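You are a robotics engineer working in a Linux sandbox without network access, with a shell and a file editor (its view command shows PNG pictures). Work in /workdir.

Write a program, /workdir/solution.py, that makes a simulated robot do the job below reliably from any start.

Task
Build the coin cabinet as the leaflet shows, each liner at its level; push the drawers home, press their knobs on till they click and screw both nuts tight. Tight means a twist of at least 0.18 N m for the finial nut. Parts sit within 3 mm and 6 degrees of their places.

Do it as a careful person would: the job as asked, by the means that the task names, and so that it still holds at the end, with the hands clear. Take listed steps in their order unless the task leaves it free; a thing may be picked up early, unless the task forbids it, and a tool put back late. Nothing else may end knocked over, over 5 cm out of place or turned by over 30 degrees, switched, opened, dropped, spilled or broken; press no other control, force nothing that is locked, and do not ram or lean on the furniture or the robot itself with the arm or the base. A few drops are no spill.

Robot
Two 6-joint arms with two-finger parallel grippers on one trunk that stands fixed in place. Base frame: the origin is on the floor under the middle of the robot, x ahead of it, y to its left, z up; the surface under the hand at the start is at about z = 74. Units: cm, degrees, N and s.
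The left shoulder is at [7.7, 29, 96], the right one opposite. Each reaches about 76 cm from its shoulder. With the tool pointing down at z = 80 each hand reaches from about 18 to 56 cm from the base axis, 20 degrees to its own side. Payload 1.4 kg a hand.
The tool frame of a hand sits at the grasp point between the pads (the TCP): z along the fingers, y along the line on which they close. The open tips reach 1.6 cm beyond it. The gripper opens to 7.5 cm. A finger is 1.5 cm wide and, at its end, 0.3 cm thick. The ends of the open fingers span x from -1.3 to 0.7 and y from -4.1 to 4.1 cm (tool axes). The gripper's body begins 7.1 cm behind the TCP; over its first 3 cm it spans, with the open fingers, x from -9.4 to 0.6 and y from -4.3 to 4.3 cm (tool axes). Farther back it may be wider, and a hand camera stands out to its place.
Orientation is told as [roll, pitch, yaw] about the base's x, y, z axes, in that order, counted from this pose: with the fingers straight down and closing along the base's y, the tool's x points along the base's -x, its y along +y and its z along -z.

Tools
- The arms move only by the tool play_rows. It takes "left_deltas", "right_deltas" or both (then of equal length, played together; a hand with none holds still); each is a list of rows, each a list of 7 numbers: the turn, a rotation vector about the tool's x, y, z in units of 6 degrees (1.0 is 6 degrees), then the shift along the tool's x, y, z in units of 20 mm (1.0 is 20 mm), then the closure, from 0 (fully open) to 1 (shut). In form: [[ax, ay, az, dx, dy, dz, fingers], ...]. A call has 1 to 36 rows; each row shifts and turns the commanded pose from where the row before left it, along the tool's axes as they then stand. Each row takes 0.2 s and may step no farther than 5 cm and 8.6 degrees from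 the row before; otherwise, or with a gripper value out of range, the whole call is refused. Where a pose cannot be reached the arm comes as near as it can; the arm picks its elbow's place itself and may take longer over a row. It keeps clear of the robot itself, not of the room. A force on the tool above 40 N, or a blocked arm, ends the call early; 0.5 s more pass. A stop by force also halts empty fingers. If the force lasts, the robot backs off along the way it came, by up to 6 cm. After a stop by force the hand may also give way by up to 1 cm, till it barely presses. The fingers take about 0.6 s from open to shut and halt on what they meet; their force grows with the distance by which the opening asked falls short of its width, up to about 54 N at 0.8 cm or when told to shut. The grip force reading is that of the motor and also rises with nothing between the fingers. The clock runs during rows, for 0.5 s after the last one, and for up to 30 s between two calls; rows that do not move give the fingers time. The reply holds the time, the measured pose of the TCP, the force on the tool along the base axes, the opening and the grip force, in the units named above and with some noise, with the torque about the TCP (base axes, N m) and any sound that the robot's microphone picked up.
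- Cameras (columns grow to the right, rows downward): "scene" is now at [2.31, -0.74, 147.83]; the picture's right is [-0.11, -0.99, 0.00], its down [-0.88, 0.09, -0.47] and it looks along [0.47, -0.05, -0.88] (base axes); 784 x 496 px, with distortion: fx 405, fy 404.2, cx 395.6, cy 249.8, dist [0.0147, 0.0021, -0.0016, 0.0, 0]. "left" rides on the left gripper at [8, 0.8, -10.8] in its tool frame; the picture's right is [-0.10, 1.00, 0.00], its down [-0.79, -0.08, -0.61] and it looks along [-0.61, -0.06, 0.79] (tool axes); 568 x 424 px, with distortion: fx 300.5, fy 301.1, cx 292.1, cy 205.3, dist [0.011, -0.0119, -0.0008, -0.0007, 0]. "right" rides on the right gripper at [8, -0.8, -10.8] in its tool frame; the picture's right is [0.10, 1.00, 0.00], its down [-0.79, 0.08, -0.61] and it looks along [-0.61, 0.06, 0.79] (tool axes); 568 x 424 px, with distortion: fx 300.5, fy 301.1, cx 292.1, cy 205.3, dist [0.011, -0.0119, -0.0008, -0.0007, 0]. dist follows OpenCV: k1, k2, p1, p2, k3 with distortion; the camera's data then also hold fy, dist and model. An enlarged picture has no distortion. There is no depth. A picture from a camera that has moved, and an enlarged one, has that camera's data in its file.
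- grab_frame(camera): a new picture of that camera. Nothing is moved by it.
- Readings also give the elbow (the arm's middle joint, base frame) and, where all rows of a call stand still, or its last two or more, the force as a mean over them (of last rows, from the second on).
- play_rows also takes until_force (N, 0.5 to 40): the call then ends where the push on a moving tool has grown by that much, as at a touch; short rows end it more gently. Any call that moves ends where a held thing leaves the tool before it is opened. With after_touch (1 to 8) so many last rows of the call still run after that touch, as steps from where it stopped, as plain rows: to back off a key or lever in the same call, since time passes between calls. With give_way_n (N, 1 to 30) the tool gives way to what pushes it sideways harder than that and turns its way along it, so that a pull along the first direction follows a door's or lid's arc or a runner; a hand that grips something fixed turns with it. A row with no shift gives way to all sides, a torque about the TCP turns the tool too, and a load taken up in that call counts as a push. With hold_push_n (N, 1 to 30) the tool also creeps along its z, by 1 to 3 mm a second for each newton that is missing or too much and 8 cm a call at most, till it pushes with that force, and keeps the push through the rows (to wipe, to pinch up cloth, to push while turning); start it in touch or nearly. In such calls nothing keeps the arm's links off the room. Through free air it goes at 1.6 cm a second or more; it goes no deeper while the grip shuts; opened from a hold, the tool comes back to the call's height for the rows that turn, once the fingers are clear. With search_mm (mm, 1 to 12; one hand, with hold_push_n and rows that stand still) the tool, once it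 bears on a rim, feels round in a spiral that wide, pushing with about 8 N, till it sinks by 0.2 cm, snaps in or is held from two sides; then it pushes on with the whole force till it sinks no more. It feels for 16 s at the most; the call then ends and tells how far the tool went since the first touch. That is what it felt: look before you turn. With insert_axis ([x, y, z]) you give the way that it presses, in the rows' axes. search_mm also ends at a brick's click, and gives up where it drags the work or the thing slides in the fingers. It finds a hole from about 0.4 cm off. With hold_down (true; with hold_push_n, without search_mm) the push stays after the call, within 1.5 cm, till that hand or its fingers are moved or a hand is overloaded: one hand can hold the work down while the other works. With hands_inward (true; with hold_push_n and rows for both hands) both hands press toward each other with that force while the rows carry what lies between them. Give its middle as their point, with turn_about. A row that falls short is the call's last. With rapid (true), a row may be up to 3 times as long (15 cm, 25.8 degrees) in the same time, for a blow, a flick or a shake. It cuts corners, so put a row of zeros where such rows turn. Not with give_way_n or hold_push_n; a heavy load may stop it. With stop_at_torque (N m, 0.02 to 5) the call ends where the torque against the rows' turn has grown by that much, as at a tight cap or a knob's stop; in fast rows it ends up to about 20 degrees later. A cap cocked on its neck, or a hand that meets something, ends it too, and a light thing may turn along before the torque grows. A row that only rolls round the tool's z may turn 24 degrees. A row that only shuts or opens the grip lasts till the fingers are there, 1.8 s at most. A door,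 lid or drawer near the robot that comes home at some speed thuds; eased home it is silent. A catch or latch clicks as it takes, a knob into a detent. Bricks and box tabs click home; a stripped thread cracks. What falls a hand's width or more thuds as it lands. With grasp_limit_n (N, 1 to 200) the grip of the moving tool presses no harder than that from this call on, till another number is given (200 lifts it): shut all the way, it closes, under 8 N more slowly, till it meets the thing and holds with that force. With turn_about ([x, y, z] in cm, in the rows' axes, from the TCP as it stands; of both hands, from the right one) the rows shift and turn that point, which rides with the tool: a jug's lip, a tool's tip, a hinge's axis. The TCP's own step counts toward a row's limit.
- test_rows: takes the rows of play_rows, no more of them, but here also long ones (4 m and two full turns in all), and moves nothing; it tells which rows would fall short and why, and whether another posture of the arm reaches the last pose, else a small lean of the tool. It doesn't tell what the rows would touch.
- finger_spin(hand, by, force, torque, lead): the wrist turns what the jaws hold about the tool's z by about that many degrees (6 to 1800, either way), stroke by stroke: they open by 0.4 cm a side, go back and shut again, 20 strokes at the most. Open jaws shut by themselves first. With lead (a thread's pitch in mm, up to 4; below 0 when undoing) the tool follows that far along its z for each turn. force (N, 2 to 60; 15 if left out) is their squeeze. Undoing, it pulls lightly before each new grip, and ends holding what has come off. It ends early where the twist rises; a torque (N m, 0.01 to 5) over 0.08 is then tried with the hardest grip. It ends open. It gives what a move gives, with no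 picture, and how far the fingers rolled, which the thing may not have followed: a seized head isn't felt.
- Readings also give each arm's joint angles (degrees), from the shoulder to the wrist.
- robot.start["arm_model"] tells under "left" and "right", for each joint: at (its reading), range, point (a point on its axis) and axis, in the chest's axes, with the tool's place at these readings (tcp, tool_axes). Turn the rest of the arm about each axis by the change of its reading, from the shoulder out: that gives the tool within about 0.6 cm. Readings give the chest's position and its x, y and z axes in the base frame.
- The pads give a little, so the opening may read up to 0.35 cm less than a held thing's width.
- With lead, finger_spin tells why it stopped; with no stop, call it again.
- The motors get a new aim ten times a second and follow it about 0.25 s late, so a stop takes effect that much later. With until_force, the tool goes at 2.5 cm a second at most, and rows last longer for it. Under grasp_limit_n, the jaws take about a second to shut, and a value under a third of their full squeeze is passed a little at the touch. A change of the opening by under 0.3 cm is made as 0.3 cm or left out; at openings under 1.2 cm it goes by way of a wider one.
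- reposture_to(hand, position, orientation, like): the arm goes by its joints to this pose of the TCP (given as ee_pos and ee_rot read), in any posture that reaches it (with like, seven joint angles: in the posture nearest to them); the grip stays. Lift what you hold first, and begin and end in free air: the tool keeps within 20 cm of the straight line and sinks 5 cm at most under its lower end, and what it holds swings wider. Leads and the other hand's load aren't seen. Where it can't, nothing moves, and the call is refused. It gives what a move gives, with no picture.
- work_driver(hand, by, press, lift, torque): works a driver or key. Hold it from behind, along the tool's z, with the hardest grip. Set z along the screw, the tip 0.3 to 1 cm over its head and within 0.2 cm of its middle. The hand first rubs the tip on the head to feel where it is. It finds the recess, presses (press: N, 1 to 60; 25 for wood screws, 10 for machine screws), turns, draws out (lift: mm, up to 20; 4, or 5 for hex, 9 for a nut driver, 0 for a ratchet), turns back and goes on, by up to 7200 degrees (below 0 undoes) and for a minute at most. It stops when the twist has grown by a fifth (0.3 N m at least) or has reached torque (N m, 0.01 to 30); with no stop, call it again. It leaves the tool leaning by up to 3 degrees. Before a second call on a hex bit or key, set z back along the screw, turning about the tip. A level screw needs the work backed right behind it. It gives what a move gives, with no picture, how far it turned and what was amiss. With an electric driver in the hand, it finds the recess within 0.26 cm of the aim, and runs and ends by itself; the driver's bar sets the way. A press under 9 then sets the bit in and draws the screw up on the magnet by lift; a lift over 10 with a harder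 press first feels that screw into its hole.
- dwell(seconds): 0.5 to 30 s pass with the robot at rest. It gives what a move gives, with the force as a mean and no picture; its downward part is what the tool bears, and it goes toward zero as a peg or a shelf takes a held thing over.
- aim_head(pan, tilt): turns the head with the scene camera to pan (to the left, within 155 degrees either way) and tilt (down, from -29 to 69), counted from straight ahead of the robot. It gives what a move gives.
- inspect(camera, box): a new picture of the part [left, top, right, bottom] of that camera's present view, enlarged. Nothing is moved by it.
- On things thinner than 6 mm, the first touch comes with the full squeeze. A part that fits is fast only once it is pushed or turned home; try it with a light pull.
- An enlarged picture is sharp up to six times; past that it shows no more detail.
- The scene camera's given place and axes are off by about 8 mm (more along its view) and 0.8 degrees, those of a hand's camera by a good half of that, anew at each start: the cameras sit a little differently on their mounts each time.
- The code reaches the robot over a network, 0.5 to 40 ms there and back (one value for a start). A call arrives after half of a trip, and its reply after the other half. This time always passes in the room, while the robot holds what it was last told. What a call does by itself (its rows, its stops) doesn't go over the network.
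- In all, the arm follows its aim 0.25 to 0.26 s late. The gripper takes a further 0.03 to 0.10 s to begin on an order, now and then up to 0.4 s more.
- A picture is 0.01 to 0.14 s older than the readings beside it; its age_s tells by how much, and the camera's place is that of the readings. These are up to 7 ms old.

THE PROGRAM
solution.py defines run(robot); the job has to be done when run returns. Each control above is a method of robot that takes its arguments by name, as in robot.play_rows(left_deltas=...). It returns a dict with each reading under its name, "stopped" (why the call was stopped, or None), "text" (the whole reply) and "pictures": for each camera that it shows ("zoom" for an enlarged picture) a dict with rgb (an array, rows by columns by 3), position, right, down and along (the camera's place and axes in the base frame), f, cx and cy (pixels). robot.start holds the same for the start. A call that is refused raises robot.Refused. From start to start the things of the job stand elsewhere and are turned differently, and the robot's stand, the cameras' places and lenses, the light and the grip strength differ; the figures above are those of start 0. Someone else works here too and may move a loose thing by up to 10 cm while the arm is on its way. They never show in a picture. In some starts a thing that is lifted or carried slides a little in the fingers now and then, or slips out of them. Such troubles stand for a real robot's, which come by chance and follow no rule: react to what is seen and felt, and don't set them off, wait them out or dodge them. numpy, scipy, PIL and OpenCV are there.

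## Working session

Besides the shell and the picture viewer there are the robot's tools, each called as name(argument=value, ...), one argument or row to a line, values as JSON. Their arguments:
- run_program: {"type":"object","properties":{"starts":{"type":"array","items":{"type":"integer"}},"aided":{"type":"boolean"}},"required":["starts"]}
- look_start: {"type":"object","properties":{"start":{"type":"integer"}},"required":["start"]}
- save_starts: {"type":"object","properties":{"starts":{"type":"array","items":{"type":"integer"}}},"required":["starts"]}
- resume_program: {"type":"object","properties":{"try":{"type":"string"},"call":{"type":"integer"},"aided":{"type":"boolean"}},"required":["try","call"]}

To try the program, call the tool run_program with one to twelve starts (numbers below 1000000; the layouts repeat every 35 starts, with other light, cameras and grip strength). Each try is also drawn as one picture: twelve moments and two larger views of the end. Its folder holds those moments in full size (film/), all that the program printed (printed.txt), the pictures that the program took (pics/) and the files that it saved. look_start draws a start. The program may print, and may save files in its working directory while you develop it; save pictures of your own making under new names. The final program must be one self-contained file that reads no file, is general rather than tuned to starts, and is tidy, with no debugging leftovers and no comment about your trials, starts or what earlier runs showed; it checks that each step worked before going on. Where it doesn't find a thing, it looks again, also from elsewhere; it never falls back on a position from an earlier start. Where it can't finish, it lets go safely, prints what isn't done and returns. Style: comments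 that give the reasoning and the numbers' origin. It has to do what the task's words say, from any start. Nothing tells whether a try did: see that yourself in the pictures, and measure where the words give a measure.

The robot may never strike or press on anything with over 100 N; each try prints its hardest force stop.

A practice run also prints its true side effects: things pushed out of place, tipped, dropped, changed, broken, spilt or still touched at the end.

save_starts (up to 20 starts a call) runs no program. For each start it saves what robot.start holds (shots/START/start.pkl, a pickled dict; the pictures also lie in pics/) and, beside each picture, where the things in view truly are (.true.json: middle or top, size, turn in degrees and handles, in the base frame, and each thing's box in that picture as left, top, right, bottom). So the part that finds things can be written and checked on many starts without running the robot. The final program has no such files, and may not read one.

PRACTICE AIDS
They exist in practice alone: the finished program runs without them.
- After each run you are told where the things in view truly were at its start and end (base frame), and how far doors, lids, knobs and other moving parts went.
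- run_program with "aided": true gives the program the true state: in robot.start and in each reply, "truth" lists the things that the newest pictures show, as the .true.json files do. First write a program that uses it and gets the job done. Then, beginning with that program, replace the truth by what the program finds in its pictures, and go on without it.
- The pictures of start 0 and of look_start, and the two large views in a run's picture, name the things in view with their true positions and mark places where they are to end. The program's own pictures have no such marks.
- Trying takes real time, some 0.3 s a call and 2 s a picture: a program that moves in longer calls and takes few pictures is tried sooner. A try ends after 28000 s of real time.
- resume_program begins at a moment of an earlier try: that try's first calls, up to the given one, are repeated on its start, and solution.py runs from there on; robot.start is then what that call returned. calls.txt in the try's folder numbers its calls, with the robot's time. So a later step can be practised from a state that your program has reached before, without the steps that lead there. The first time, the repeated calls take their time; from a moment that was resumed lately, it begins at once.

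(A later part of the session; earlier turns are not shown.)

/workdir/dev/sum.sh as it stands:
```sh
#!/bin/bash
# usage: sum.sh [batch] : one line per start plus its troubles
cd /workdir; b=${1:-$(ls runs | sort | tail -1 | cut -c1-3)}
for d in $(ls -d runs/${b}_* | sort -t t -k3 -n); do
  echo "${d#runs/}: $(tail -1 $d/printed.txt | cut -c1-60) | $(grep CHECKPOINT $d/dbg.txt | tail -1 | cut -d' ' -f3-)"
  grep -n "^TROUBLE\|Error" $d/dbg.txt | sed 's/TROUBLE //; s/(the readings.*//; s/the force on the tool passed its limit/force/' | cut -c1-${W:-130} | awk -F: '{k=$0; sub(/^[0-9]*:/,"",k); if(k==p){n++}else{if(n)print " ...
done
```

run_program(
  starts=[23,24,25,26,27,28,29,30,31,32,33,34],
)

```text
start 23: the program ran to its end; ended at 2017 s after 1690 calls; force stops 0; side effects: none; picture: runs/045_start23/film.png
truly, at the start (base frame, cm): cabinet plinth middle [55.2, 9.1, 82.0], turned -102.0 degrees; cabinet side middle [58.2, 46.0, 80.8], turned -180.0 degrees; cabinet side middle [58.2, 28.0, 80.8], turned -180.0 degrees; cabinet back middle [63.7, 37.0, 80.5], turned -90.0 degrees; coin drawer middle [37.3, 44.5, 75.9], turned -90.0 degrees; dime liner middle [47.1, -9.7, 75.7], turned -90.0 degrees; coin drawer middle [37.3, 29.5, 75.9], turned -90.0 degrees; cent liner middle [35.0, -4.6, 75.7], turned -16.0 degrees; coin drawer middle [49.7, 44.5, 75.9], turned -90.0 degrees; nickel liner middle [47.1, -22.7, 75.7], turned -90.0 degrees; coin drawer middle [49.7, 29.5, 75.9], turned -90.0 degrees; quarter liner middle [33.6, -21.4, 75.7], turned 177.0 degrees; cabinet top middle [59.3, -12.3, 76.8], turned -90.0 degrees; name board middle [63.7, -29.0, 76.8], turned -90.0 degrees; drawer knob middle [34.5, -32.7, 76.1],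 turned -90.0 degrees; drawer knob middle [39.7, -32.7, 76.1], turned -90.0 degrees
truly, at the end (base frame, cm): cabinet plinth middle [43.8, 8.7, 82.0], turned -101.0 degrees; cabinet side middle [45.1, 14.8, 81.4], turned -101.0 degrees; cabinet side middle [42.5, 2.5, 81.4], turned 78.0 degrees; cabinet back middle [48.5, 7.7, 81.5], turned 79.0 degrees; coin drawer middle [43.1, 8.8, 79.9], turned -102.0 degrees; dime liner middle [43.3, 8.7, 77.1], turned 78.0 degrees; coin drawer middle [43.1, 8.7, 76.9], turned -102.0 degrees; coin drawer middle [43.1, 8.8, 85.5], turned -101.0 degrees; coin drawer middle [43.1, 8.8, 82.7], turned -102.0 degrees; quarter liner middle [43.3, 8.8, 85.7], turned -101.0 degrees; cabinet top middle [59.6, -11.9, 76.8], turned -89.0 degrees; name board middle [64.2, -28.6, 76.8], turned -89.0 degrees; drawer knob middle [37.9, 9.8, 77.0], turned 78.0 degrees; drawer knob middle [37.9, 9.9, 82.8], turned 78.0 degrees; drawer knob middle [56.7, -53.1, 74.9], turned 106.0 degrees; drawer knob middle [37.9, 9.8, 80.0], turned -102.0 degrees
drawer 3: the fingers missed the drawer 3
knob 1: the fingers missed the knob 2
knob 3: the knob 3 is not found
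knob 3: the knob 3 is not found
knob 3: the knob 3 is not found
knob 3: the knob 3 is not found
knob 3: no hand can bring the knob 3 to its place
knob 4: no hand can bring the knob 3 to its place
knob 4: no hand can bring the knob 3 to its place
knob 4: no hand can bring the knob 3 to its place
knob 4: no hand can bring the knob 3 to its place
knob 4: no hand can bring the knob 3 to its place
knob 4: no hand can bring the knob 3 to its place
knob 4: no hand can bring the knob 3 to its place
knob 4: no hand can bring the knob 3 to its place
knob 4: no hand can bring the knob 3 to its place
knob 4: no hand can bring the knob 3 to its place
not done: knob 4

start 24: the program ran to its end; ended at 2699 s after 1996 calls; force stops 0; side effects: none; picture: runs/045_start24/film.png
truly, at the start (base frame, cm): cabinet plinth middle [45.0, 14.5, 82.0], turned -21.0 degrees; cabinet side middle [48.2, 51.0, 80.8], turned -180.0 degrees; cabinet side middle [48.2, 33.0, 80.8], turned -180.0 degrees; cabinet back middle [53.7, 42.0, 80.5], turned -90.0 degrees; coin drawer middle [27.3, 49.5, 75.9], turned -90.0 degrees; dime liner middle [35.9, -4.6, 75.7], turned -87.0 degrees; coin drawer middle [27.3, 34.5, 75.9], turned -90.0 degrees; cent liner middle [23.5, 1.6, 75.6], turned 41.0 degrees; coin drawer middle [39.7, 49.5, 75.9], turned -90.0 degrees; nickel liner middle [36.7, -17.6, 75.7], turned -87.0 degrees; coin drawer middle [39.7, 34.5, 75.9], turned -90.0 degrees; quarter liner middle [25.9, -18.3, 75.7], turned -87.0 degrees; cabinet top middle [48.3, -6.5, 76.8], turned -87.0 degrees; name board middle [53.7, -22.9, 76.8], turned -87.0 degrees; drawer knob middle [45.0, -24.1, 75.7], turned 92.0 degrees; drawer knob middle [29.9, -28.0,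 76.1], turned -87.0 degrees
truly, at the end (base frame, cm): cabinet plinth middle [45.6, 14.2, 82.0], turned -98.0 degrees; cabinet side middle [46.5, 20.4, 81.4], turned -98.0 degrees; cabinet side middle [44.7, 8.0, 81.4], turned 81.0 degrees; cabinet back middle [50.3, 13.5, 81.5], turned 82.0 degrees; coin drawer middle [44.9, 14.3, 79.9], turned -98.0 degrees; dime liner middle [45.0, 14.3, 77.1], turned 82.0 degrees; coin drawer middle [44.9, 14.3, 76.9], turned -98.0 degrees; cent liner middle [45.0, 14.3, 80.1], turned 82.0 degrees; coin drawer middle [44.9, 14.3, 85.5], turned -98.0 degrees; nickel liner middle [45.1, 14.2, 82.9], turned -98.0 degrees; coin drawer middle [44.9, 14.3, 82.7], turned -98.0 degrees; cabinet top middle [45.6, 14.1, 88.6], turned -98.0 degrees; name board middle [50.4, 13.5, 89.7], turned -98.0 degrees; drawer knob middle [39.6, 15.1, 82.8], turned -98.0 degrees; drawer knob middle [39.6, 15.0, 80.0], turned 82.0 degrees; drawer knob middle [39.6, 15.0, 85.6], turned -98.0 degrees
liner 4: the orange liner or its place is not seen
liner 4: the orange liner or its place is not seen
all done

start 25: the program ran to its end; ended at 3168 s after 2326 calls; force stops 0; side effects: none; picture: runs/045_start25/film.png
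truly, at the start (base frame, cm): cabinet plinth middle [55.4, 9.0, 82.0], turned -105.0 degrees; cabinet side middle [58.2, 46.0, 80.8], turned 180.0 degrees; cabinet side middle [58.2, 28.0, 80.8], turned -180.0 degrees; cabinet back middle [63.7, 37.0, 80.5], turned -90.0 degrees; coin drawer middle [37.3, 44.5, 75.9], turned -90.0 degrees; dime liner middle [47.1, -9.7, 75.7], turned -90.0 degrees; coin drawer middle [37.3, 29.5, 75.9], turned -90.0 degrees; cent liner middle [34.8, -3.7, 75.7], turned -23.0 degrees; coin drawer middle [49.7, 44.5, 75.9], turned -90.0 degrees; nickel liner middle [47.1, -22.7, 75.7], turned -90.0 degrees; coin drawer middle [49.7, 29.5, 75.9], turned -90.0 degrees; quarter liner middle [36.3, -22.7, 75.7], turned -90.0 degrees; cabinet top middle [59.3, -12.3, 76.8], turned -90.0 degrees; name board middle [63.7, -29.0, 76.8], turned -90.0 degrees; drawer knob middle [36.5, -33.0, 75.7], turned 21.0 degrees; drawer knob middle [39.7, -32.7, 76.1], turned -90.0 degrees
truly, at the end (base frame, cm): cabinet plinth middle [45.5, 9.3, 82.0], turned -96.0 degrees; cabinet side middle [46.2, 15.6, 81.4], turned -96.0 degrees; cabinet side middle [44.8, 3.1, 81.4], turned 83.0 degrees; cabinet back middle [50.3, 8.8, 81.5], turned 83.0 degrees; coin drawer middle [44.8, 9.5, 76.9], turned -96.0 degrees; dime liner middle [45.0, 9.4, 77.1], turned 84.0 degrees; coin drawer middle [44.8, 9.4, 79.9], turned -97.0 degrees; cent liner middle [44.9, 9.4, 80.1], turned -97.0 degrees; coin drawer middle [44.9, 9.5, 85.5], turned -96.0 degrees; nickel liner middle [44.9, 9.5, 82.9], turned 84.0 degrees; coin drawer middle [44.8, 9.5, 82.7], turned -96.0 degrees; cabinet top middle [45.5, 9.3, 88.6], turned -96.0 degrees; name board middle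 [50.3, 8.8, 89.7], turned -96.0 degrees; drawer knob middle [39.6, 10.1, 85.6], turned -96.0 degrees; drawer knob middle [39.5, 10.1, 77.0], turned 84.0 degrees; drawer knob middle [39.5, 10.0, 80.0], turned 83.0 degrees
knob 1: the knob 1 or its place is not seen
knob 1: the knob 1 or its place is not seen
knob 1: the knob 1 is not seen in its place
knob 1: the knob 4 does not go in
knob 3: the knob 2 does not go in
knob 3: the knob 2 does not go in
all done

start 26: the program ran to its end; ended at 2271 s after 1820 calls; force stops 0; side effects: none; picture: runs/045_start26/film.png
truly, at the start (base frame, cm): cabinet plinth middle [50.5, -7.2, 82.0], turned -11.0 degrees; cabinet side middle [53.2, 31.0, 80.8], turned 180.0 degrees; cabinet side middle [53.2, 13.0, 80.8], turned -180.0 degrees; cabinet back middle [58.7, 22.0, 80.5], turned -90.0 degrees; coin drawer middle [32.3, 29.5, 75.9], turned -90.0 degrees; dime liner middle [42.1, -24.7, 75.7], turned -90.0 degrees; coin drawer middle [32.3, 14.5, 75.9], turned -90.0 degrees; cent liner middle [31.3, -24.7, 75.7], turned -90.0 degrees; coin drawer middle [44.7, 29.5, 75.9], turned -90.0 degrees; nickel liner middle [42.1, -37.7, 75.7], turned -90.0 degrees; coin drawer middle [44.7, 14.5, 75.9], turned -90.0 degrees; quarter liner middle [28.1, -36.5, 75.7], turned -84.0 degrees; cabinet top middle [54.3, -27.3, 76.8], turned -90.0 degrees; name board middle [58.7, -44.0, 76.8], turned -90.0 degrees; drawer knob middle [27.8, -44.4, 75.7], turned 175.0 degrees; drawer knob middle [34.7, -47.7, 76.1], turned -90.0 degrees
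truly, at the end (base frame, cm): cabinet plinth middle [43.1, -6.6, 82.0], turned -98.0 degrees; cabinet side middle [44.0, -0.3, 81.4], turned -98.0 degrees; cabinet side middle [42.2, -12.7, 81.4], turned 82.0 degrees; cabinet back middle [47.8, -7.3, 81.5], turned -98.0 degrees; coin drawer middle [42.4, -6.4, 80.0], turned -98.0 degrees; coin drawer middle [42.4, -6.4, 76.9], turned -98.0 degrees; coin drawer middle [42.4, -6.4, 85.6], turned -98.0 degrees; coin drawer middle [42.4, -6.4, 82.8], turned -99.0 degrees; quarter liner middle [42.5, -6.5, 85.7], turned -98.0 degrees; cabinet top middle [54.3, -27.3, 76.8], turned -90.0 degrees; name board middle [58.7, -44.0, 76.8], turned -90.0 degrees; drawer knob middle [37.1, -5.7, 80.0], turned 82.0 degrees; drawer knob middle [37.1, -5.6, 77.0], turned 82.0 degrees; drawer knob middle [48.2, -66.6, 74.9], turned 87.0 degrees; drawer knob middle [37.1, -5.6, 82.8], turned 81.0 degrees; finial nut middle [52.3, -38.4, 75.9], turned 134.0 degrees
knob 3: the knob 2 is not seen in its place
knob 4: the knob 1 is not found
knob 4: the knob 1 is not found
knob 4: the knob 1 is not found
knob 4: the knob 1 is not found
knob 4: the knob 1 is not found
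knob 4: the knob 1 is not found
knob 4: the knob 1 is not found
knob 4: the knob 1 is not found
knob 4: the knob 1 is not found
knob 4: the knob 1 is not found
not done: knob 4

start 27: the program ran to its end; ended at 2246 s after 1651 calls; force stops 0; side effects: none; picture: runs/045_start27/film.png
truly, at the start (base frame, cm): cabinet plinth middle [43.6, 9.3, 82.0], turned -113.0 degrees; cabinet side middle [48.2, 46.0, 80.8], turned -180.0 degrees; cabinet side middle [48.2, 28.0, 80.8], turned -180.0 degrees; cabinet back middle [53.7, 37.0, 80.5], turned -90.0 degrees; coin drawer middle [27.3, 44.5, 75.9], turned -90.0 degrees; dime liner middle [37.1, -9.7, 75.7], turned -90.0 degrees; coin drawer middle [27.3, 29.5, 75.9], turned -90.0 degrees; cent liner middle [26.3, -9.7, 75.7], turned -90.0 degrees; coin drawer middle [39.7, 44.5, 75.9], turned -90.0 degrees; nickel liner middle [37.1, -22.7, 75.7], turned -90.0 degrees; coin drawer middle [39.7, 29.5, 75.9], turned -90.0 degrees; quarter liner middle [26.3, -22.7, 75.7], turned -90.0 degrees; cabinet top middle [49.3, -12.3, 76.8], turned -90.0 degrees; name board middle [53.7, -29.0, 76.8], turned -90.0 degrees; drawer knob middle [24.5, -32.7, 76.1], turned -90.0 degrees; drawer knob middle [29.7, -32.7, 76.1], turned -90.0 degrees
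truly, at the end (base frame, cm): cabinet plinth middle [43.9, 8.9, 82.0], turned -100.0 degrees; cabinet side middle [45.0, 15.1, 81.4], turned -100.0 degrees; cabinet side middle [42.9, 2.7, 81.4], turned 81.0 degrees; cabinet back middle [48.6, 8.1, 81.5], turned 80.0 degrees; coin drawer middle [43.2, 9.0, 79.9], turned -100.0 degrees; dime liner middle [43.3, 9.0, 77.1], turned -100.0 degrees; coin drawer middle [43.2, 9.0, 76.9], turned -100.0 degrees; cent liner middle [43.4, 9.1, 80.1], turned 80.0 degrees; coin drawer middle [43.3, 9.0, 85.5], turned -100.0 degrees; nickel liner middle [43.3, 8.9, 82.9], turned -99.0 degrees; coin drawer middle [43.2, 9.0, 82.7], turned -99.0 degrees; cabinet top middle [43.9, 8.9, 88.6], turned -100.0 degrees; name board middle [48.7, 8.1, 89.7], turned -99.0 degrees; drawer knob middle [38.0, 9.9, 77.0], turned -100.0 degrees; drawer knob middle [38.0, 9.9, 80.0], turned 80.0 degrees; drawer knob middle [38.0, 10.0, 85.6], turned -100.0 degrees
all done

start 28: the program ran to its end; ended at 2595 s after 1923 calls; force stops 0; side effects: none; picture: runs/045_start28/film.png
truly, at the start (base frame, cm): cabinet plinth middle [49.0, 0.0, 82.0], turned 22.0 degrees; cabinet side middle [53.2, 36.0, 80.8], turned 180.0 degrees; cabinet side middle [53.2, 18.0, 80.8], turned -180.0 degrees; cabinet back middle [58.7, 27.0, 80.5], turned -90.0 degrees; coin drawer middle [32.3, 34.5, 75.9], turned -90.0 degrees; dime liner middle [42.1, -19.7, 75.7], turned -90.0 degrees; coin drawer middle [32.3, 19.5, 75.9], turned -90.0 degrees; cent liner middle [29.2, -17.1, 75.7], turned 134.0 degrees; coin drawer middle [44.7, 34.5, 75.9], turned -90.0 degrees; nickel liner middle [42.1, -32.7, 75.7], turned -90.0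 degrees; coin drawer middle [44.7, 19.5, 75.9], turned -90.0 degrees; quarter liner middle [31.3, -32.7, 75.7], turned -90.0 degrees; cabinet top middle [54.3, -22.3, 76.8], turned -90.0 degrees; name board middle [58.7, -39.0, 76.8], turned -90.0 degrees; drawer knob middle [29.5, -42.7, 76.1], turned -90.0 degrees; drawer knob middle [44.4, -40.2, 75.7], turned 49.0 degrees
truly, at the end (base frame, cm): cabinet plinth middle [45.1, -1.3, 82.0], turned -102.0 degrees; cabinet side middle [46.4, 4.9, 81.4], turned -102.0 degrees; cabinet side middle [43.8, -7.4, 81.4], turned 78.0 degrees; cabinet back middle [49.8, -2.3, 81.5], turned -102.0 degrees; coin drawer middle [44.5, -1.1, 79.9], turned -102.0 degrees; dime liner middle [44.5, -1.1, 77.1], turned -102.0 degrees; coin drawer middle [44.4, -1.2, 76.9], turned -102.0 degrees; cent liner middle [44.6, -1.1, 80.1], turned -102.0 degrees; coin drawer middle [44.5, -1.1, 85.5], turned -102.0 degrees; nickel liner middle [44.7, -1.1, 82.9], turned 78.0 degrees; coin drawer middle [44.5, -1.1, 82.7], turned -102.0 degrees; cabinet top middle [45.0, -1.3, 88.6], turned -102.0 degrees; name board middle [49.7, -2.3, 89.7], turned -102.0 degrees; drawer knob middle [39.2, -0.1, 77.0], turned -102.0 degrees; drawer knob middle [39.3, 0.0, 85.6], turned 78.0 degrees; drawer knob middle [39.3, 0.0, 80.0], turned -102.0 degrees
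knob 2: the right arm fell short in row 2 (row 2: the arm would meet the robot's body; short by 0.7 cm and 0.0 degrees)
nut 1: the nut 2 is not where or as it was
nut 2: the nut 1 is not where or as it was
all done

start 29: the program ran to its end; ended at 2652 s after 1999 calls; force stops 0; side effects: none; picture: runs/045_start29/film.png
truly, at the start (base frame, cm): cabinet plinth middle [58.3, 10.4, 82.0], turned -95.0 degrees; cabinet side middle [58.2, 46.0, 80.8], turned -180.0 degrees; cabinet side middle [58.2, 28.0, 80.8], turned -180.0 degrees; cabinet back middle [63.7, 37.0, 80.5], turned -90.0 degrees; coin drawer middle [37.3, 44.5, 75.9], turned -90.0 degrees; dime liner middle [47.1, -9.7, 75.7], turned -90.0 degrees; coin drawer middle [37.3, 29.5, 75.9], turned -90.0 degrees; cent liner middle [34.5, -5.4, 75.7], turned 56.0 degrees; coin drawer middle [49.7, 44.5, 75.9], turned -90.0 degrees; nickel liner middle [47.1, -22.7, 75.7], turned -90.0 degrees; coin drawer middle [49.7, 29.5, 75.9], turned -90.0 degrees; quarter liner middle [34.3, -23.8, 75.7], turned 42.0 degrees; cabinet top middle [59.3, -12.3, 76.8], turned -90.0 degrees; name board middle [63.7, -29.0, 76.8], turned -90.0 degrees; drawer knob middle [34.5, -32.7, 76.1], turned -90.0 degrees; drawer knob middle [39.7, -32.7, 76.1], turned -90.0 degrees
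truly, at the end (base frame, cm): cabinet plinth middle [56.5, 6.3, 82.0], turned -82.0 degrees; cabinet side middle [55.6, 12.5, 81.4], turned -82.0 degrees; cabinet side middle [57.4, 0.2, 81.4], turned 98.0 degrees; cabinet back middle [61.2, 7.1, 81.5], turned 98.0 degrees; coin drawer middle [55.9, 6.2, 79.9], turned -82.0 degrees; dime liner middle [55.7, 6.2, 77.1], turned -82.0 degrees; coin drawer middle [55.6, 6.2, 76.9], turned -82.0 degrees; cent liner middle [55.9, 6.3, 80.1], turned 98.0 degrees; coin drawer middle [54.7, 6.1, 85.5], turned -82.0 degrees; nickel liner middle [55.4, 6.2, 82.9], turned 98.0 degrees; coin drawer middle [55.3, 6.1, 82.7], turned -82.0 degrees; quarter liner middle [54.8, 6.1, 85.7], turned 98.0 degrees; cabinet top middle [59.3, -12.3, 76.8], turned -90.0 degrees; name board middle [63.7, -29.0, 76.8], turned -90.0 degrees; drawer knob middle [50.6, 5.5, 80.0], turned 98.0 degrees; drawer knob middle [39.7, -32.7, 76.1], turned -90.0 degrees
liner 1: the green liner is not where or as it was
knob 2: the knob 2 is not seen in its place
knob 2: knob 2 does not click
knob 2: knob 2 does not click
knob 2: knob 2 does not click
knob 2: knob 2 does not click
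knob 2: the drawer 2 is not seen
knob 2: knob 2 does not click
knob 2: knob 2 does not click
knob 2: knob 2 does not click
knob 2: knob 2 does not click
not done: knob 2

start 30: the program ran to its end; ended at 2530 s after 1892 calls; force stops 0; side effects: none; picture: runs/045_start30/film.png
truly, at the start (base frame, cm): cabinet plinth middle [49.8, 15.6, 82.0], turned -94.0 degrees; cabinet side middle [53.2, 51.0, 80.8], turned -180.0 degrees; cabinet side middle [53.2, 33.0, 80.8], turned -180.0 degrees; cabinet back middle [58.7, 42.0, 80.5], turned -90.0 degrees; coin drawer middle [32.3, 49.5, 75.9], turned -90.0 degrees; dime liner middle [42.1, -4.7, 75.7], turned -90.0 degrees; coin drawer middle [32.3, 34.5, 75.9], turned -90.0 degrees; cent liner middle [29.1, -4.4, 75.7], turned -10.0 degrees; coin drawer middle [44.7, 49.5, 75.9], turned -90.0 degrees; nickel liner middle [42.1, -17.7, 75.7], turned -90.0 degrees; coin drawer middle [44.7, 34.5, 75.9], turned -90.0 degrees; quarter liner middle [27.9, -20.7, 75.7], turned 90.0 degrees; cabinet top middle [54.3, -7.3, 76.8], turned -90.0 degrees; name board middle [58.7, -24.0, 76.8], turned -90.0 degrees; drawer knob middle [37.1, -27.3, 75.7], turned -139.0 degrees; drawer knob middle [43.0, -25.7, 75.7], turned 49.0 degrees
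truly, at the end (base frame, cm): cabinet plinth middle [45.0, 14.6, 82.0], turned -102.0 degrees; cabinet side middle [46.4, 20.7, 81.4], turned -102.0 degrees; cabinet side middle [43.8, 8.4, 81.4], turned 78.0 degrees; coin drawer middle [44.4, 14.7, 79.9], turned -102.0 degrees; coin drawer middle [44.2, 14.8, 76.9], turned -102.0 degrees; coin drawer middle [44.4, 14.8, 85.5], turned -102.0 degrees; coin drawer middle [44.4, 14.8, 82.7], turned -102.0 degrees; cabinet top middle [45.1, 14.6, 88.6], turned -102.0 degrees; name board middle [49.8, 13.6, 89.7], turned -102.0 degrees; drawer knob middle [39.2, 15.9, 85.6], turned 78.0 degrees; drawer knob middle [39.0, 15.9, 77.0], turned -102.0 degrees; drawer knob middle [39.2, 15.9, 82.8], turned -102.0 degrees; drawer knob middle [39.2, 15.8, 80.0], turned -102.0 degrees; finial nut middle [46.4, 20.9, 89.7], turned -68.0 degrees; finial nut middle [43.7, 8.2, 89.7], turned 101.0 degrees; drawer parts board middle [43.5, 42.2, 75.6], turned -92.0 degrees
knob 1: the knob 4 is not where or as it was
knob 2: the knob 1 does not go in
check: the right arm fell short in row 13 (row 13: joint 4 at its end (1 is at the shoulder); short by 3.6 cm and 1.0 degrees)
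all done

start 31: the program ran to its end; ended at 2746 s after 1980 calls; force stops 0; side effects: none; picture: runs/045_start31/film.png
truly, at the start (base frame, cm): cabinet plinth middle [49.1, 8.5, 82.0], turned 176.0 degrees; cabinet side middle [52.9, 45.6, 80.8], turned 180.0 degrees; cabinet side middle [52.9, 27.6, 80.8], turned 180.0 degrees; cabinet back middle [58.3, 36.6, 80.5], turned -90.0 degrees; coin drawer middle [31.9, 44.2, 75.9], turned -90.0 degrees; dime liner middle [42.1, -9.7, 75.7], turned -90.0 degrees; coin drawer middle [31.9, 29.2, 75.9], turned -90.0 degrees; cent liner middle [31.3, -9.7, 75.7], turned -90.0 degrees; coin drawer middle [44.3, 44.2, 75.9], turned -90.0 degrees; nickel liner middle [42.1, -22.7, 75.7], turned -90.0 degrees; coin drawer middle [44.3, 29.2, 75.9], turned -90.0 degrees; quarter liner middle [31.3, -22.7, 75.7], turned -90.0 degrees; cabinet top middle [54.3, -12.3, 76.8], turned -90.0 degrees; name board middle [58.7, -29.0, 76.8], turned -90.0 degrees; drawer knob middle [29.5, -32.7, 76.1], turned -90.0 degrees; drawer knob middle [34.7, -32.7, 76.1], turned -90.0 degrees
truly, at the end (base frame, cm): cabinet plinth middle [45.4, 8.3, 82.0], turned -99.0 degrees; cabinet side middle [46.3, 14.5, 81.4], turned -99.0 degrees; cabinet side middle [44.4, 2.1, 81.4], turned 81.0 degrees; cabinet back middle [50.1, 7.6, 81.5], turned 81.0 degrees; coin drawer middle [44.6, 8.4, 79.9], turned -99.0 degrees; dime liner middle [44.8, 8.4, 77.1], turned -99.0 degrees; coin drawer middle [44.7, 8.4, 76.9], turned -99.0 degrees; cent liner middle [44.8, 8.5, 80.1], turned 81.0 degrees; coin drawer middle [44.7, 8.5, 85.5], turned -99.0 degrees; nickel liner middle [44.8, 8.5, 82.9], turned -98.0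 degrees; coin drawer middle [44.6, 8.5, 82.7], turned -99.0 degrees; cabinet top middle [45.3, 8.3, 88.6], turned -98.0 degrees; name board middle [50.1, 7.6, 89.7], turned -98.0 degrees; drawer knob middle [39.4, 9.2, 77.0], turned -99.0 degrees; drawer knob middle [39.3, 9.3, 82.8], turned -99.0 degrees; drawer knob middle [39.4, 9.3, 85.6], turned 81.0 degrees
knob 4: the knob 3 does not go in
all done

start 32: the program ran to its end; ended at 2325 s after 1917 calls; force stops 0; side effects: none; picture: runs/045_start32/film.png
truly, at the start (base frame, cm): cabinet plinth middle [45.6, 4.1, 82.0], turned -75.0 degrees; cabinet side middle [48.2, 41.0, 80.8], turned -180.0 degrees; cabinet side middle [48.2, 23.0, 80.8], turned -180.0 degrees; cabinet back middle [53.7, 32.0, 80.5], turned -90.0 degrees; coin drawer middle [27.3, 39.5, 75.9], turned -90.0 degrees; dime liner middle [37.1, -14.7, 75.7], turned -90.0 degrees; coin drawer middle [27.3, 24.5, 75.9], turned -90.0 degrees; cent liner middle [24.0, -11.0, 75.7], turned -118.0 degrees; coin drawer middle [39.7, 39.5, 75.9], turned -90.0 degrees; nickel liner middle [37.1, -27.7, 75.7], turned -90.0 degrees; coin drawer middle [39.7, 24.5, 75.9], turned -90.0 degrees; quarter liner middle [26.3, -27.7, 75.7], turned -90.0 degrees; cabinet top middle [49.3, -17.3, 76.8], turned -90.0 degrees; name board middle [53.7, -34.0, 76.8], turned -90.0 degrees; drawer knob middle [24.5, -37.7, 76.1], turned -90.0 degrees; drawer knob middle [32.4, -35.4, 75.7], turned 115.0 degrees
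truly, at the end (base frame, cm): cabinet plinth middle [44.4, 3.9, 82.0], turned -99.0 degrees; cabinet side middle [45.5, 10.1, 81.4], turned -99.0 degrees; cabinet side middle [43.4, -2.3, 81.4], turned 81.0 degrees; cabinet back middle [49.2, 3.1, 81.5], turned 81.0 degrees; coin drawer middle [43.7, 4.0, 79.9], turned -99.0 degrees; coin drawer middle [43.8, 4.0, 76.9], turned -99.0 degrees; coin drawer middle [43.8, 4.0, 85.5], turned -99.0 degrees; coin drawer middle [43.8, 3.9, 82.7], turned -99.0 degrees; quarter liner middle [44.0, 4.0, 85.7], turned 81.0 degrees; cabinet top middle [49.3, -17.3, 76.8], turned -90.0 degrees; name board middle [53.7, -34.0, 76.8], turned -90.0 degrees; drawer knob middle [38.5, 4.9, 77.0], turned -99.0 degrees; drawer knob middle [38.4, 4.8, 80.0], turned -99.0 degrees; drawer knob middle [20.0, -45.7, 74.9], turned -135.0 degrees; drawer knob middle [38.5, 4.8, 82.8], turned -99.0 degrees; finial nut middle [47.0, -30.5, 75.9], turned -90.0 degrees
drawer 2: the left arm stopped in row 10 (left hand): the held thing left the tool; the commanded pose is now the measured one
knob 4: the knob 4 is not found
knob 4: the knob 4 is not found
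knob 4: the knob 4 is not found
knob 4: the knob 4 is not found
knob 4: the knob 4 is not found
knob 4: the knob 4 is not found
knob 4: the knob 4 is not found
knob 4: the knob 4 is not found
knob 4: the knob 4 is not found
knob 4: the knob 4 is not found
not done: knob 4

start 33: the program ran to its end; ended at 581 s after 566 calls; force stops 0; side effects: none; picture: runs/045_start33/film.png
truly, at the start (base frame, cm): cabinet plinth middle [54.2, -4.9, 82.0], turned -156.0 degrees; cabinet side middle [58.2, 31.0, 80.8], turned 180.0 degrees; cabinet side middle [58.2, 13.0, 80.8], turned -180.0 degrees; cabinet back middle [63.7, 22.0, 80.5], turned -90.0 degrees; coin drawer middle [37.3, 29.5, 75.9], turned -90.0 degrees; dime liner middle [47.1, -24.7, 75.7], turned -90.0 degrees; coin drawer middle [37.3, 14.5, 75.9], turned -90.0 degrees; cent liner middle [36.3, -24.7, 75.7], turned -90.0 degrees; coin drawer middle [49.7, 29.5, 75.9], turned -90.0 degrees; nickel liner middle [47.1, -37.7, 75.7], turned -90.0 degrees; coin drawer middle [49.7, 14.5, 75.9], turned -90.0 degrees; quarter liner middle [36.3, -37.7, 75.7], turned -90.0 degrees; cabinet top middle [59.3, -27.3, 76.8], turned -90.0 degrees; name board middle [63.7, -44.0, 76.8], turned -90.0 degrees; drawer knob middle [46.7, -45.3, 75.7], turned 51.0 degrees; drawer knob middle [38.8, -45.3, 75.7], turned 39.0 degrees
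truly, at the end (base frame, cm): cabinet plinth middle [44.7, -6.4, 82.0], turned -99.0 degrees; cabinet side middle [45.6, -0.3, 81.4], turned -99.0 degrees; cabinet side middle [43.7, -12.6, 81.4], turned 81.0 degrees; cabinet back middle [49.4, -7.2, 81.5], turned -99.0 degrees; coin drawer middle [37.1, 29.7, 75.9], turned -89.0 degrees; dime liner middle [47.1, -24.7, 75.7], turned -90.0 degrees; coin drawer middle [37.3, 14.6, 75.9], turned -89.0 degrees; cent liner middle [36.3, -24.7, 75.7], turned -90.0 degrees; coin drawer middle [49.5, 29.9, 75.9], turned -89.0 degrees; nickel liner middle [47.1, -37.7, 75.7], turned -90.0 degrees; coin drawer middle [49.7, 14.8, 75.9], turned -89.0 degrees; quarter liner middle [36.3, -37.7, 75.7], turned -90.0 degrees; cabinet top middle [59.3, -27.3, 76.8], turned -90.0 degrees; name board middle [63.7, -44.0, 76.8], turned -90.0 degrees; drawer knob middle [46.7, -45.3, 75.7], turned 51.0 degrees; drawer knob middle [38.8, -45.3, 75.7], turned 39.0 degrees
liner 1: no hand can bring the green liner to its place
liner 1: no hand can bring the green liner to its place
liner 1: no hand can bring the green liner to its place
liner 1: no hand can bring the green liner to its place
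liner 1: no hand can bring the green liner to its place
liner 1: no hand can bring the green liner to its place
liner 1: no hand can bring the green liner to its place
liner 1: no hand can bring the green liner to its place
liner 1: no hand can bring the green liner to its place
liner 1: no hand can bring the green liner to its place
not done: liner 1

start 34: the program ran to its end; ended at 3065 s after 2260 calls; force stops 0; side effects: none; picture: runs/045_start34/film.png
truly, at the start (base frame, cm): cabinet plinth middle [54.2, 8.4, 82.0], turned -103.0 degrees; cabinet side middle [58.2, 46.0, 80.8], turned -180.0 degrees; cabinet side middle [58.2, 28.0, 80.8], turned -180.0 degrees; cabinet back middle [63.7, 37.0, 80.5], turned -90.0 degrees; coin drawer middle [37.3, 44.5, 75.9], turned -90.0 degrees; dime liner middle [47.1, -9.7, 75.7], turned -90.0 degrees; coin drawer middle [37.3, 29.5, 75.9], turned -90.0 degrees; cent liner middle [36.3, -9.7, 75.7], turned -90.0 degrees; coin drawer middle [49.7, 44.5, 75.9], turned -90.0 degrees; nickel liner middle [47.1, -22.7, 75.7], turned -90.0 degrees; coin drawer middle [49.7, 29.5, 75.9], turned -90.0 degrees; quarter liner middle [36.3, -22.7, 75.7], turned -90.0 degrees; cabinet top middle [59.3, -12.3, 76.8], turned -90.0 degrees; name board middle [63.7, -29.0, 76.8], turned -90.0 degrees; drawer knob middle [34.5, -32.7, 76.1], turned -90.0 degrees; drawer knob middle [39.7, -32.7, 76.1], turned -90.0 degrees
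truly, at the end (base frame, cm): cabinet plinth middle [44.2, 8.8, 82.0], turned -99.0 degrees; cabinet side middle [45.3, 15.0, 81.4], turned -99.0 degrees; cabinet side middle [43.3, 2.6, 81.4], turned 81.0 degrees; cabinet back middle [49.0, 8.0, 81.5], turned 81.0 degrees; coin drawer middle [43.6, 8.9, 79.9], turned -99.0 degrees; dime liner middle [43.7, 8.8, 77.1], turned -99.0 degrees; coin drawer middle [43.6, 8.9, 76.9], turned -99.0 degrees; cent liner middle [43.8, 8.9, 80.1], turned -99.0 degrees; coin drawer middle [43.6, 8.9, 85.5], turned -99.0 degrees; nickel liner middle [43.7, 8.8, 82.9], turned 81.0 degrees; coin drawer middle [43.6, 8.9, 82.7], turned -99.0 degrees; cabinet top middle [44.2, 8.8, 88.6], turned -99.0 degrees; name board middle [48.9, 8.0, 89.7], turned -99.0 degrees; drawer knob middle [38.3, 9.7, 77.0], turned 81.0 degrees; drawer knob middle [38.3, 9.8, 85.6], turned 81.0 degrees; drawer knob middle [38.3, 9.7, 80.0], turned -99.0 degrees
knob 2: the knob 4 does not go in
knob 2: the knob 4 does not go in
knob 2: the knob 4 is not where or as it was
knob 4: the knob 4 is not where or as it was
nut 1: the nut 1 is not where or as it was
nut 2: the nut 2 is not seen in its place
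nut 2: the nut 2 is not where or as it was
all done
```

```bash
cd /workdir; dev/sum.sh 045 | grep -v "^ *+" | cut -c1-110 | head -70; cat dev/l; ls runs/045_start26 | tr '\n' ' '
```

```text
045_start23: not done: knob 4 | end call 1688 real 3111 t 2009.0
   722:drawer 3 the fingers missed the drawer 3 
   972:knob 1 the fingers missed the knob 2 
   1156:knob 3 the knob 3 is not found 
   1411:knob 3 no hand can bring the knob 3 to its place 
   1468:knob 4 no hand can bring the knob 3 to its place 
045_start24: all done | end call 1993 real 4022 t 2690.5
   897:liner 4 the orange liner or its place is not seen 
045_start25: all done | end call 2323 real 4750 t 3159.2
   930:knob 1 the knob 1 or its place is not seen 
   1008:knob 1 the knob 1 is not seen in its place 
   1179:knob 1 the knob 4 does not go in 
   1663:knob 3 the knob 2 does not go in 
045_start26: not done: knob 4 | end call 1818 real 3434 t 2269.1
   957:knob 3 the knob 2 is not seen in its place 
   1122:knob 4 the knob 1 is not found 
045_start27: all done | end call 1647 real 3398 t 2236.4
045_start28: all done | end call 1919 real 3842 t 2585.2
   1084:knob 2 the right arm fell short in row 2 (row 2: the arm would meet the robot's body; short by 0.7 cm 
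   1452:nut 1 the nut 2 is not where or as it was 
   1607:nut 2 the nut 1 is not where or as it was 
045_start29: not done: knob 2 | end call 1996 real 3886 t 2641.9
   390:liner 1 the green liner is not where or as it was 
   1110:knob 2 the knob 2 is not seen in its place 
   1264:knob 2 knob 2 does not click 
   1574:knob 2 the drawer 2 is not seen 
   1650:knob 2 knob 2 does not click 
045_start30: all done | end call 1889 real 3803 t 2522.0
   887:knob 1 the knob 4 is not where or as it was 
   1160:knob 2 the knob 1 does not go in 
   1677:check the right arm fell short in row 13 (row 13: joint 4 at its end (1 is at the shoulder); short by 
045_start31: all done | end call 1977 real 4062 t 2735.2
   1288:knob 4 the knob 3 does not go in 
045_start32: not done: knob 4 | end call 1915 real 3338 t 2324.0
   577:drawer 2 the left arm stopped in row 10 (left hand): the held thing left the tool; the commanded pose i
   1191:knob 4 the knob 4 is not found 
045_start33: not done: liner 1 | end call 564 real 699 t 572.1
   384:liner 1 no hand can bring the green liner to its place 
045_start34: all done | end call 2257 real 4556 t 3055.0
   1079:knob 2 the knob 4 does not go in 
   1334:knob 2 the knob 4 is not where or as it was 
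   1564:knob 4 the knob 4 is not where or as it was 
   1823:nut 1 the nut 1 is not where or as it was 
   1936:nut 2 the nut 2 is not seen in its place 
   2009:nut 2 the nut 2 is not where or as it was 
#!/bin/bash
# usage: l run from to : lines of a log, without the small print (A=1: with it)
d=$(ls -d /workdir/runs/$1 | tail -1); f='^travel\|   step\|^ closed\|^      [a-z]\|spot \|brass '; [ -n "$A" ] && f='^$'
awk -v a=$2 -v b=$3 'NR>=a&&NR<=b{print NR" "$0}' $d/dbg.txt | sed 's/np.float64//g; s/  */ /2g' | while IFS= read -r l; do echo "$l"; done | awk -v w=${W:-170} '{print substr($0,1,w)}' > /tmp/l.txt
if [ -n "$A" ]; then cat /tmp/l.txt; else awk -v a=$2 -v b=$3 'NR>=a&&NR<=b && !/^travel|   step|^ closed|^      [a-z]|spot |brass /{print NR}' $d/dbg.txt | while read n; do grep "^$n " /tmp/l.txt; done; fi
calls.txt ck_back.pkl ck_drawer_1.pkl ck_drawer_2.pkl ck_drawer_3.pkl ck_drawer_4.pkl ck_end.pkl ck_knob_1.pkl ck_knob_2.pkl ck_knob_3.pkl ck_knob_4.pkl ck_left_side.pkl ck_left_tray_back.pkl ck_left_tray_near.pkl ck_liner_1.pkl ck_liner_2.pkl ck_liner_3.pkl ck_liner_4.pkl ck_plinth.pkl ck_push_1.pkl ck_push_2.pkl ck_push_3.pkl ck_push_4.pkl ck_right_side.pkl ck_survey.pkl ck_turn_cabinet.pkl dbg.txt film film.png pics printed.txt s solution.py 
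```

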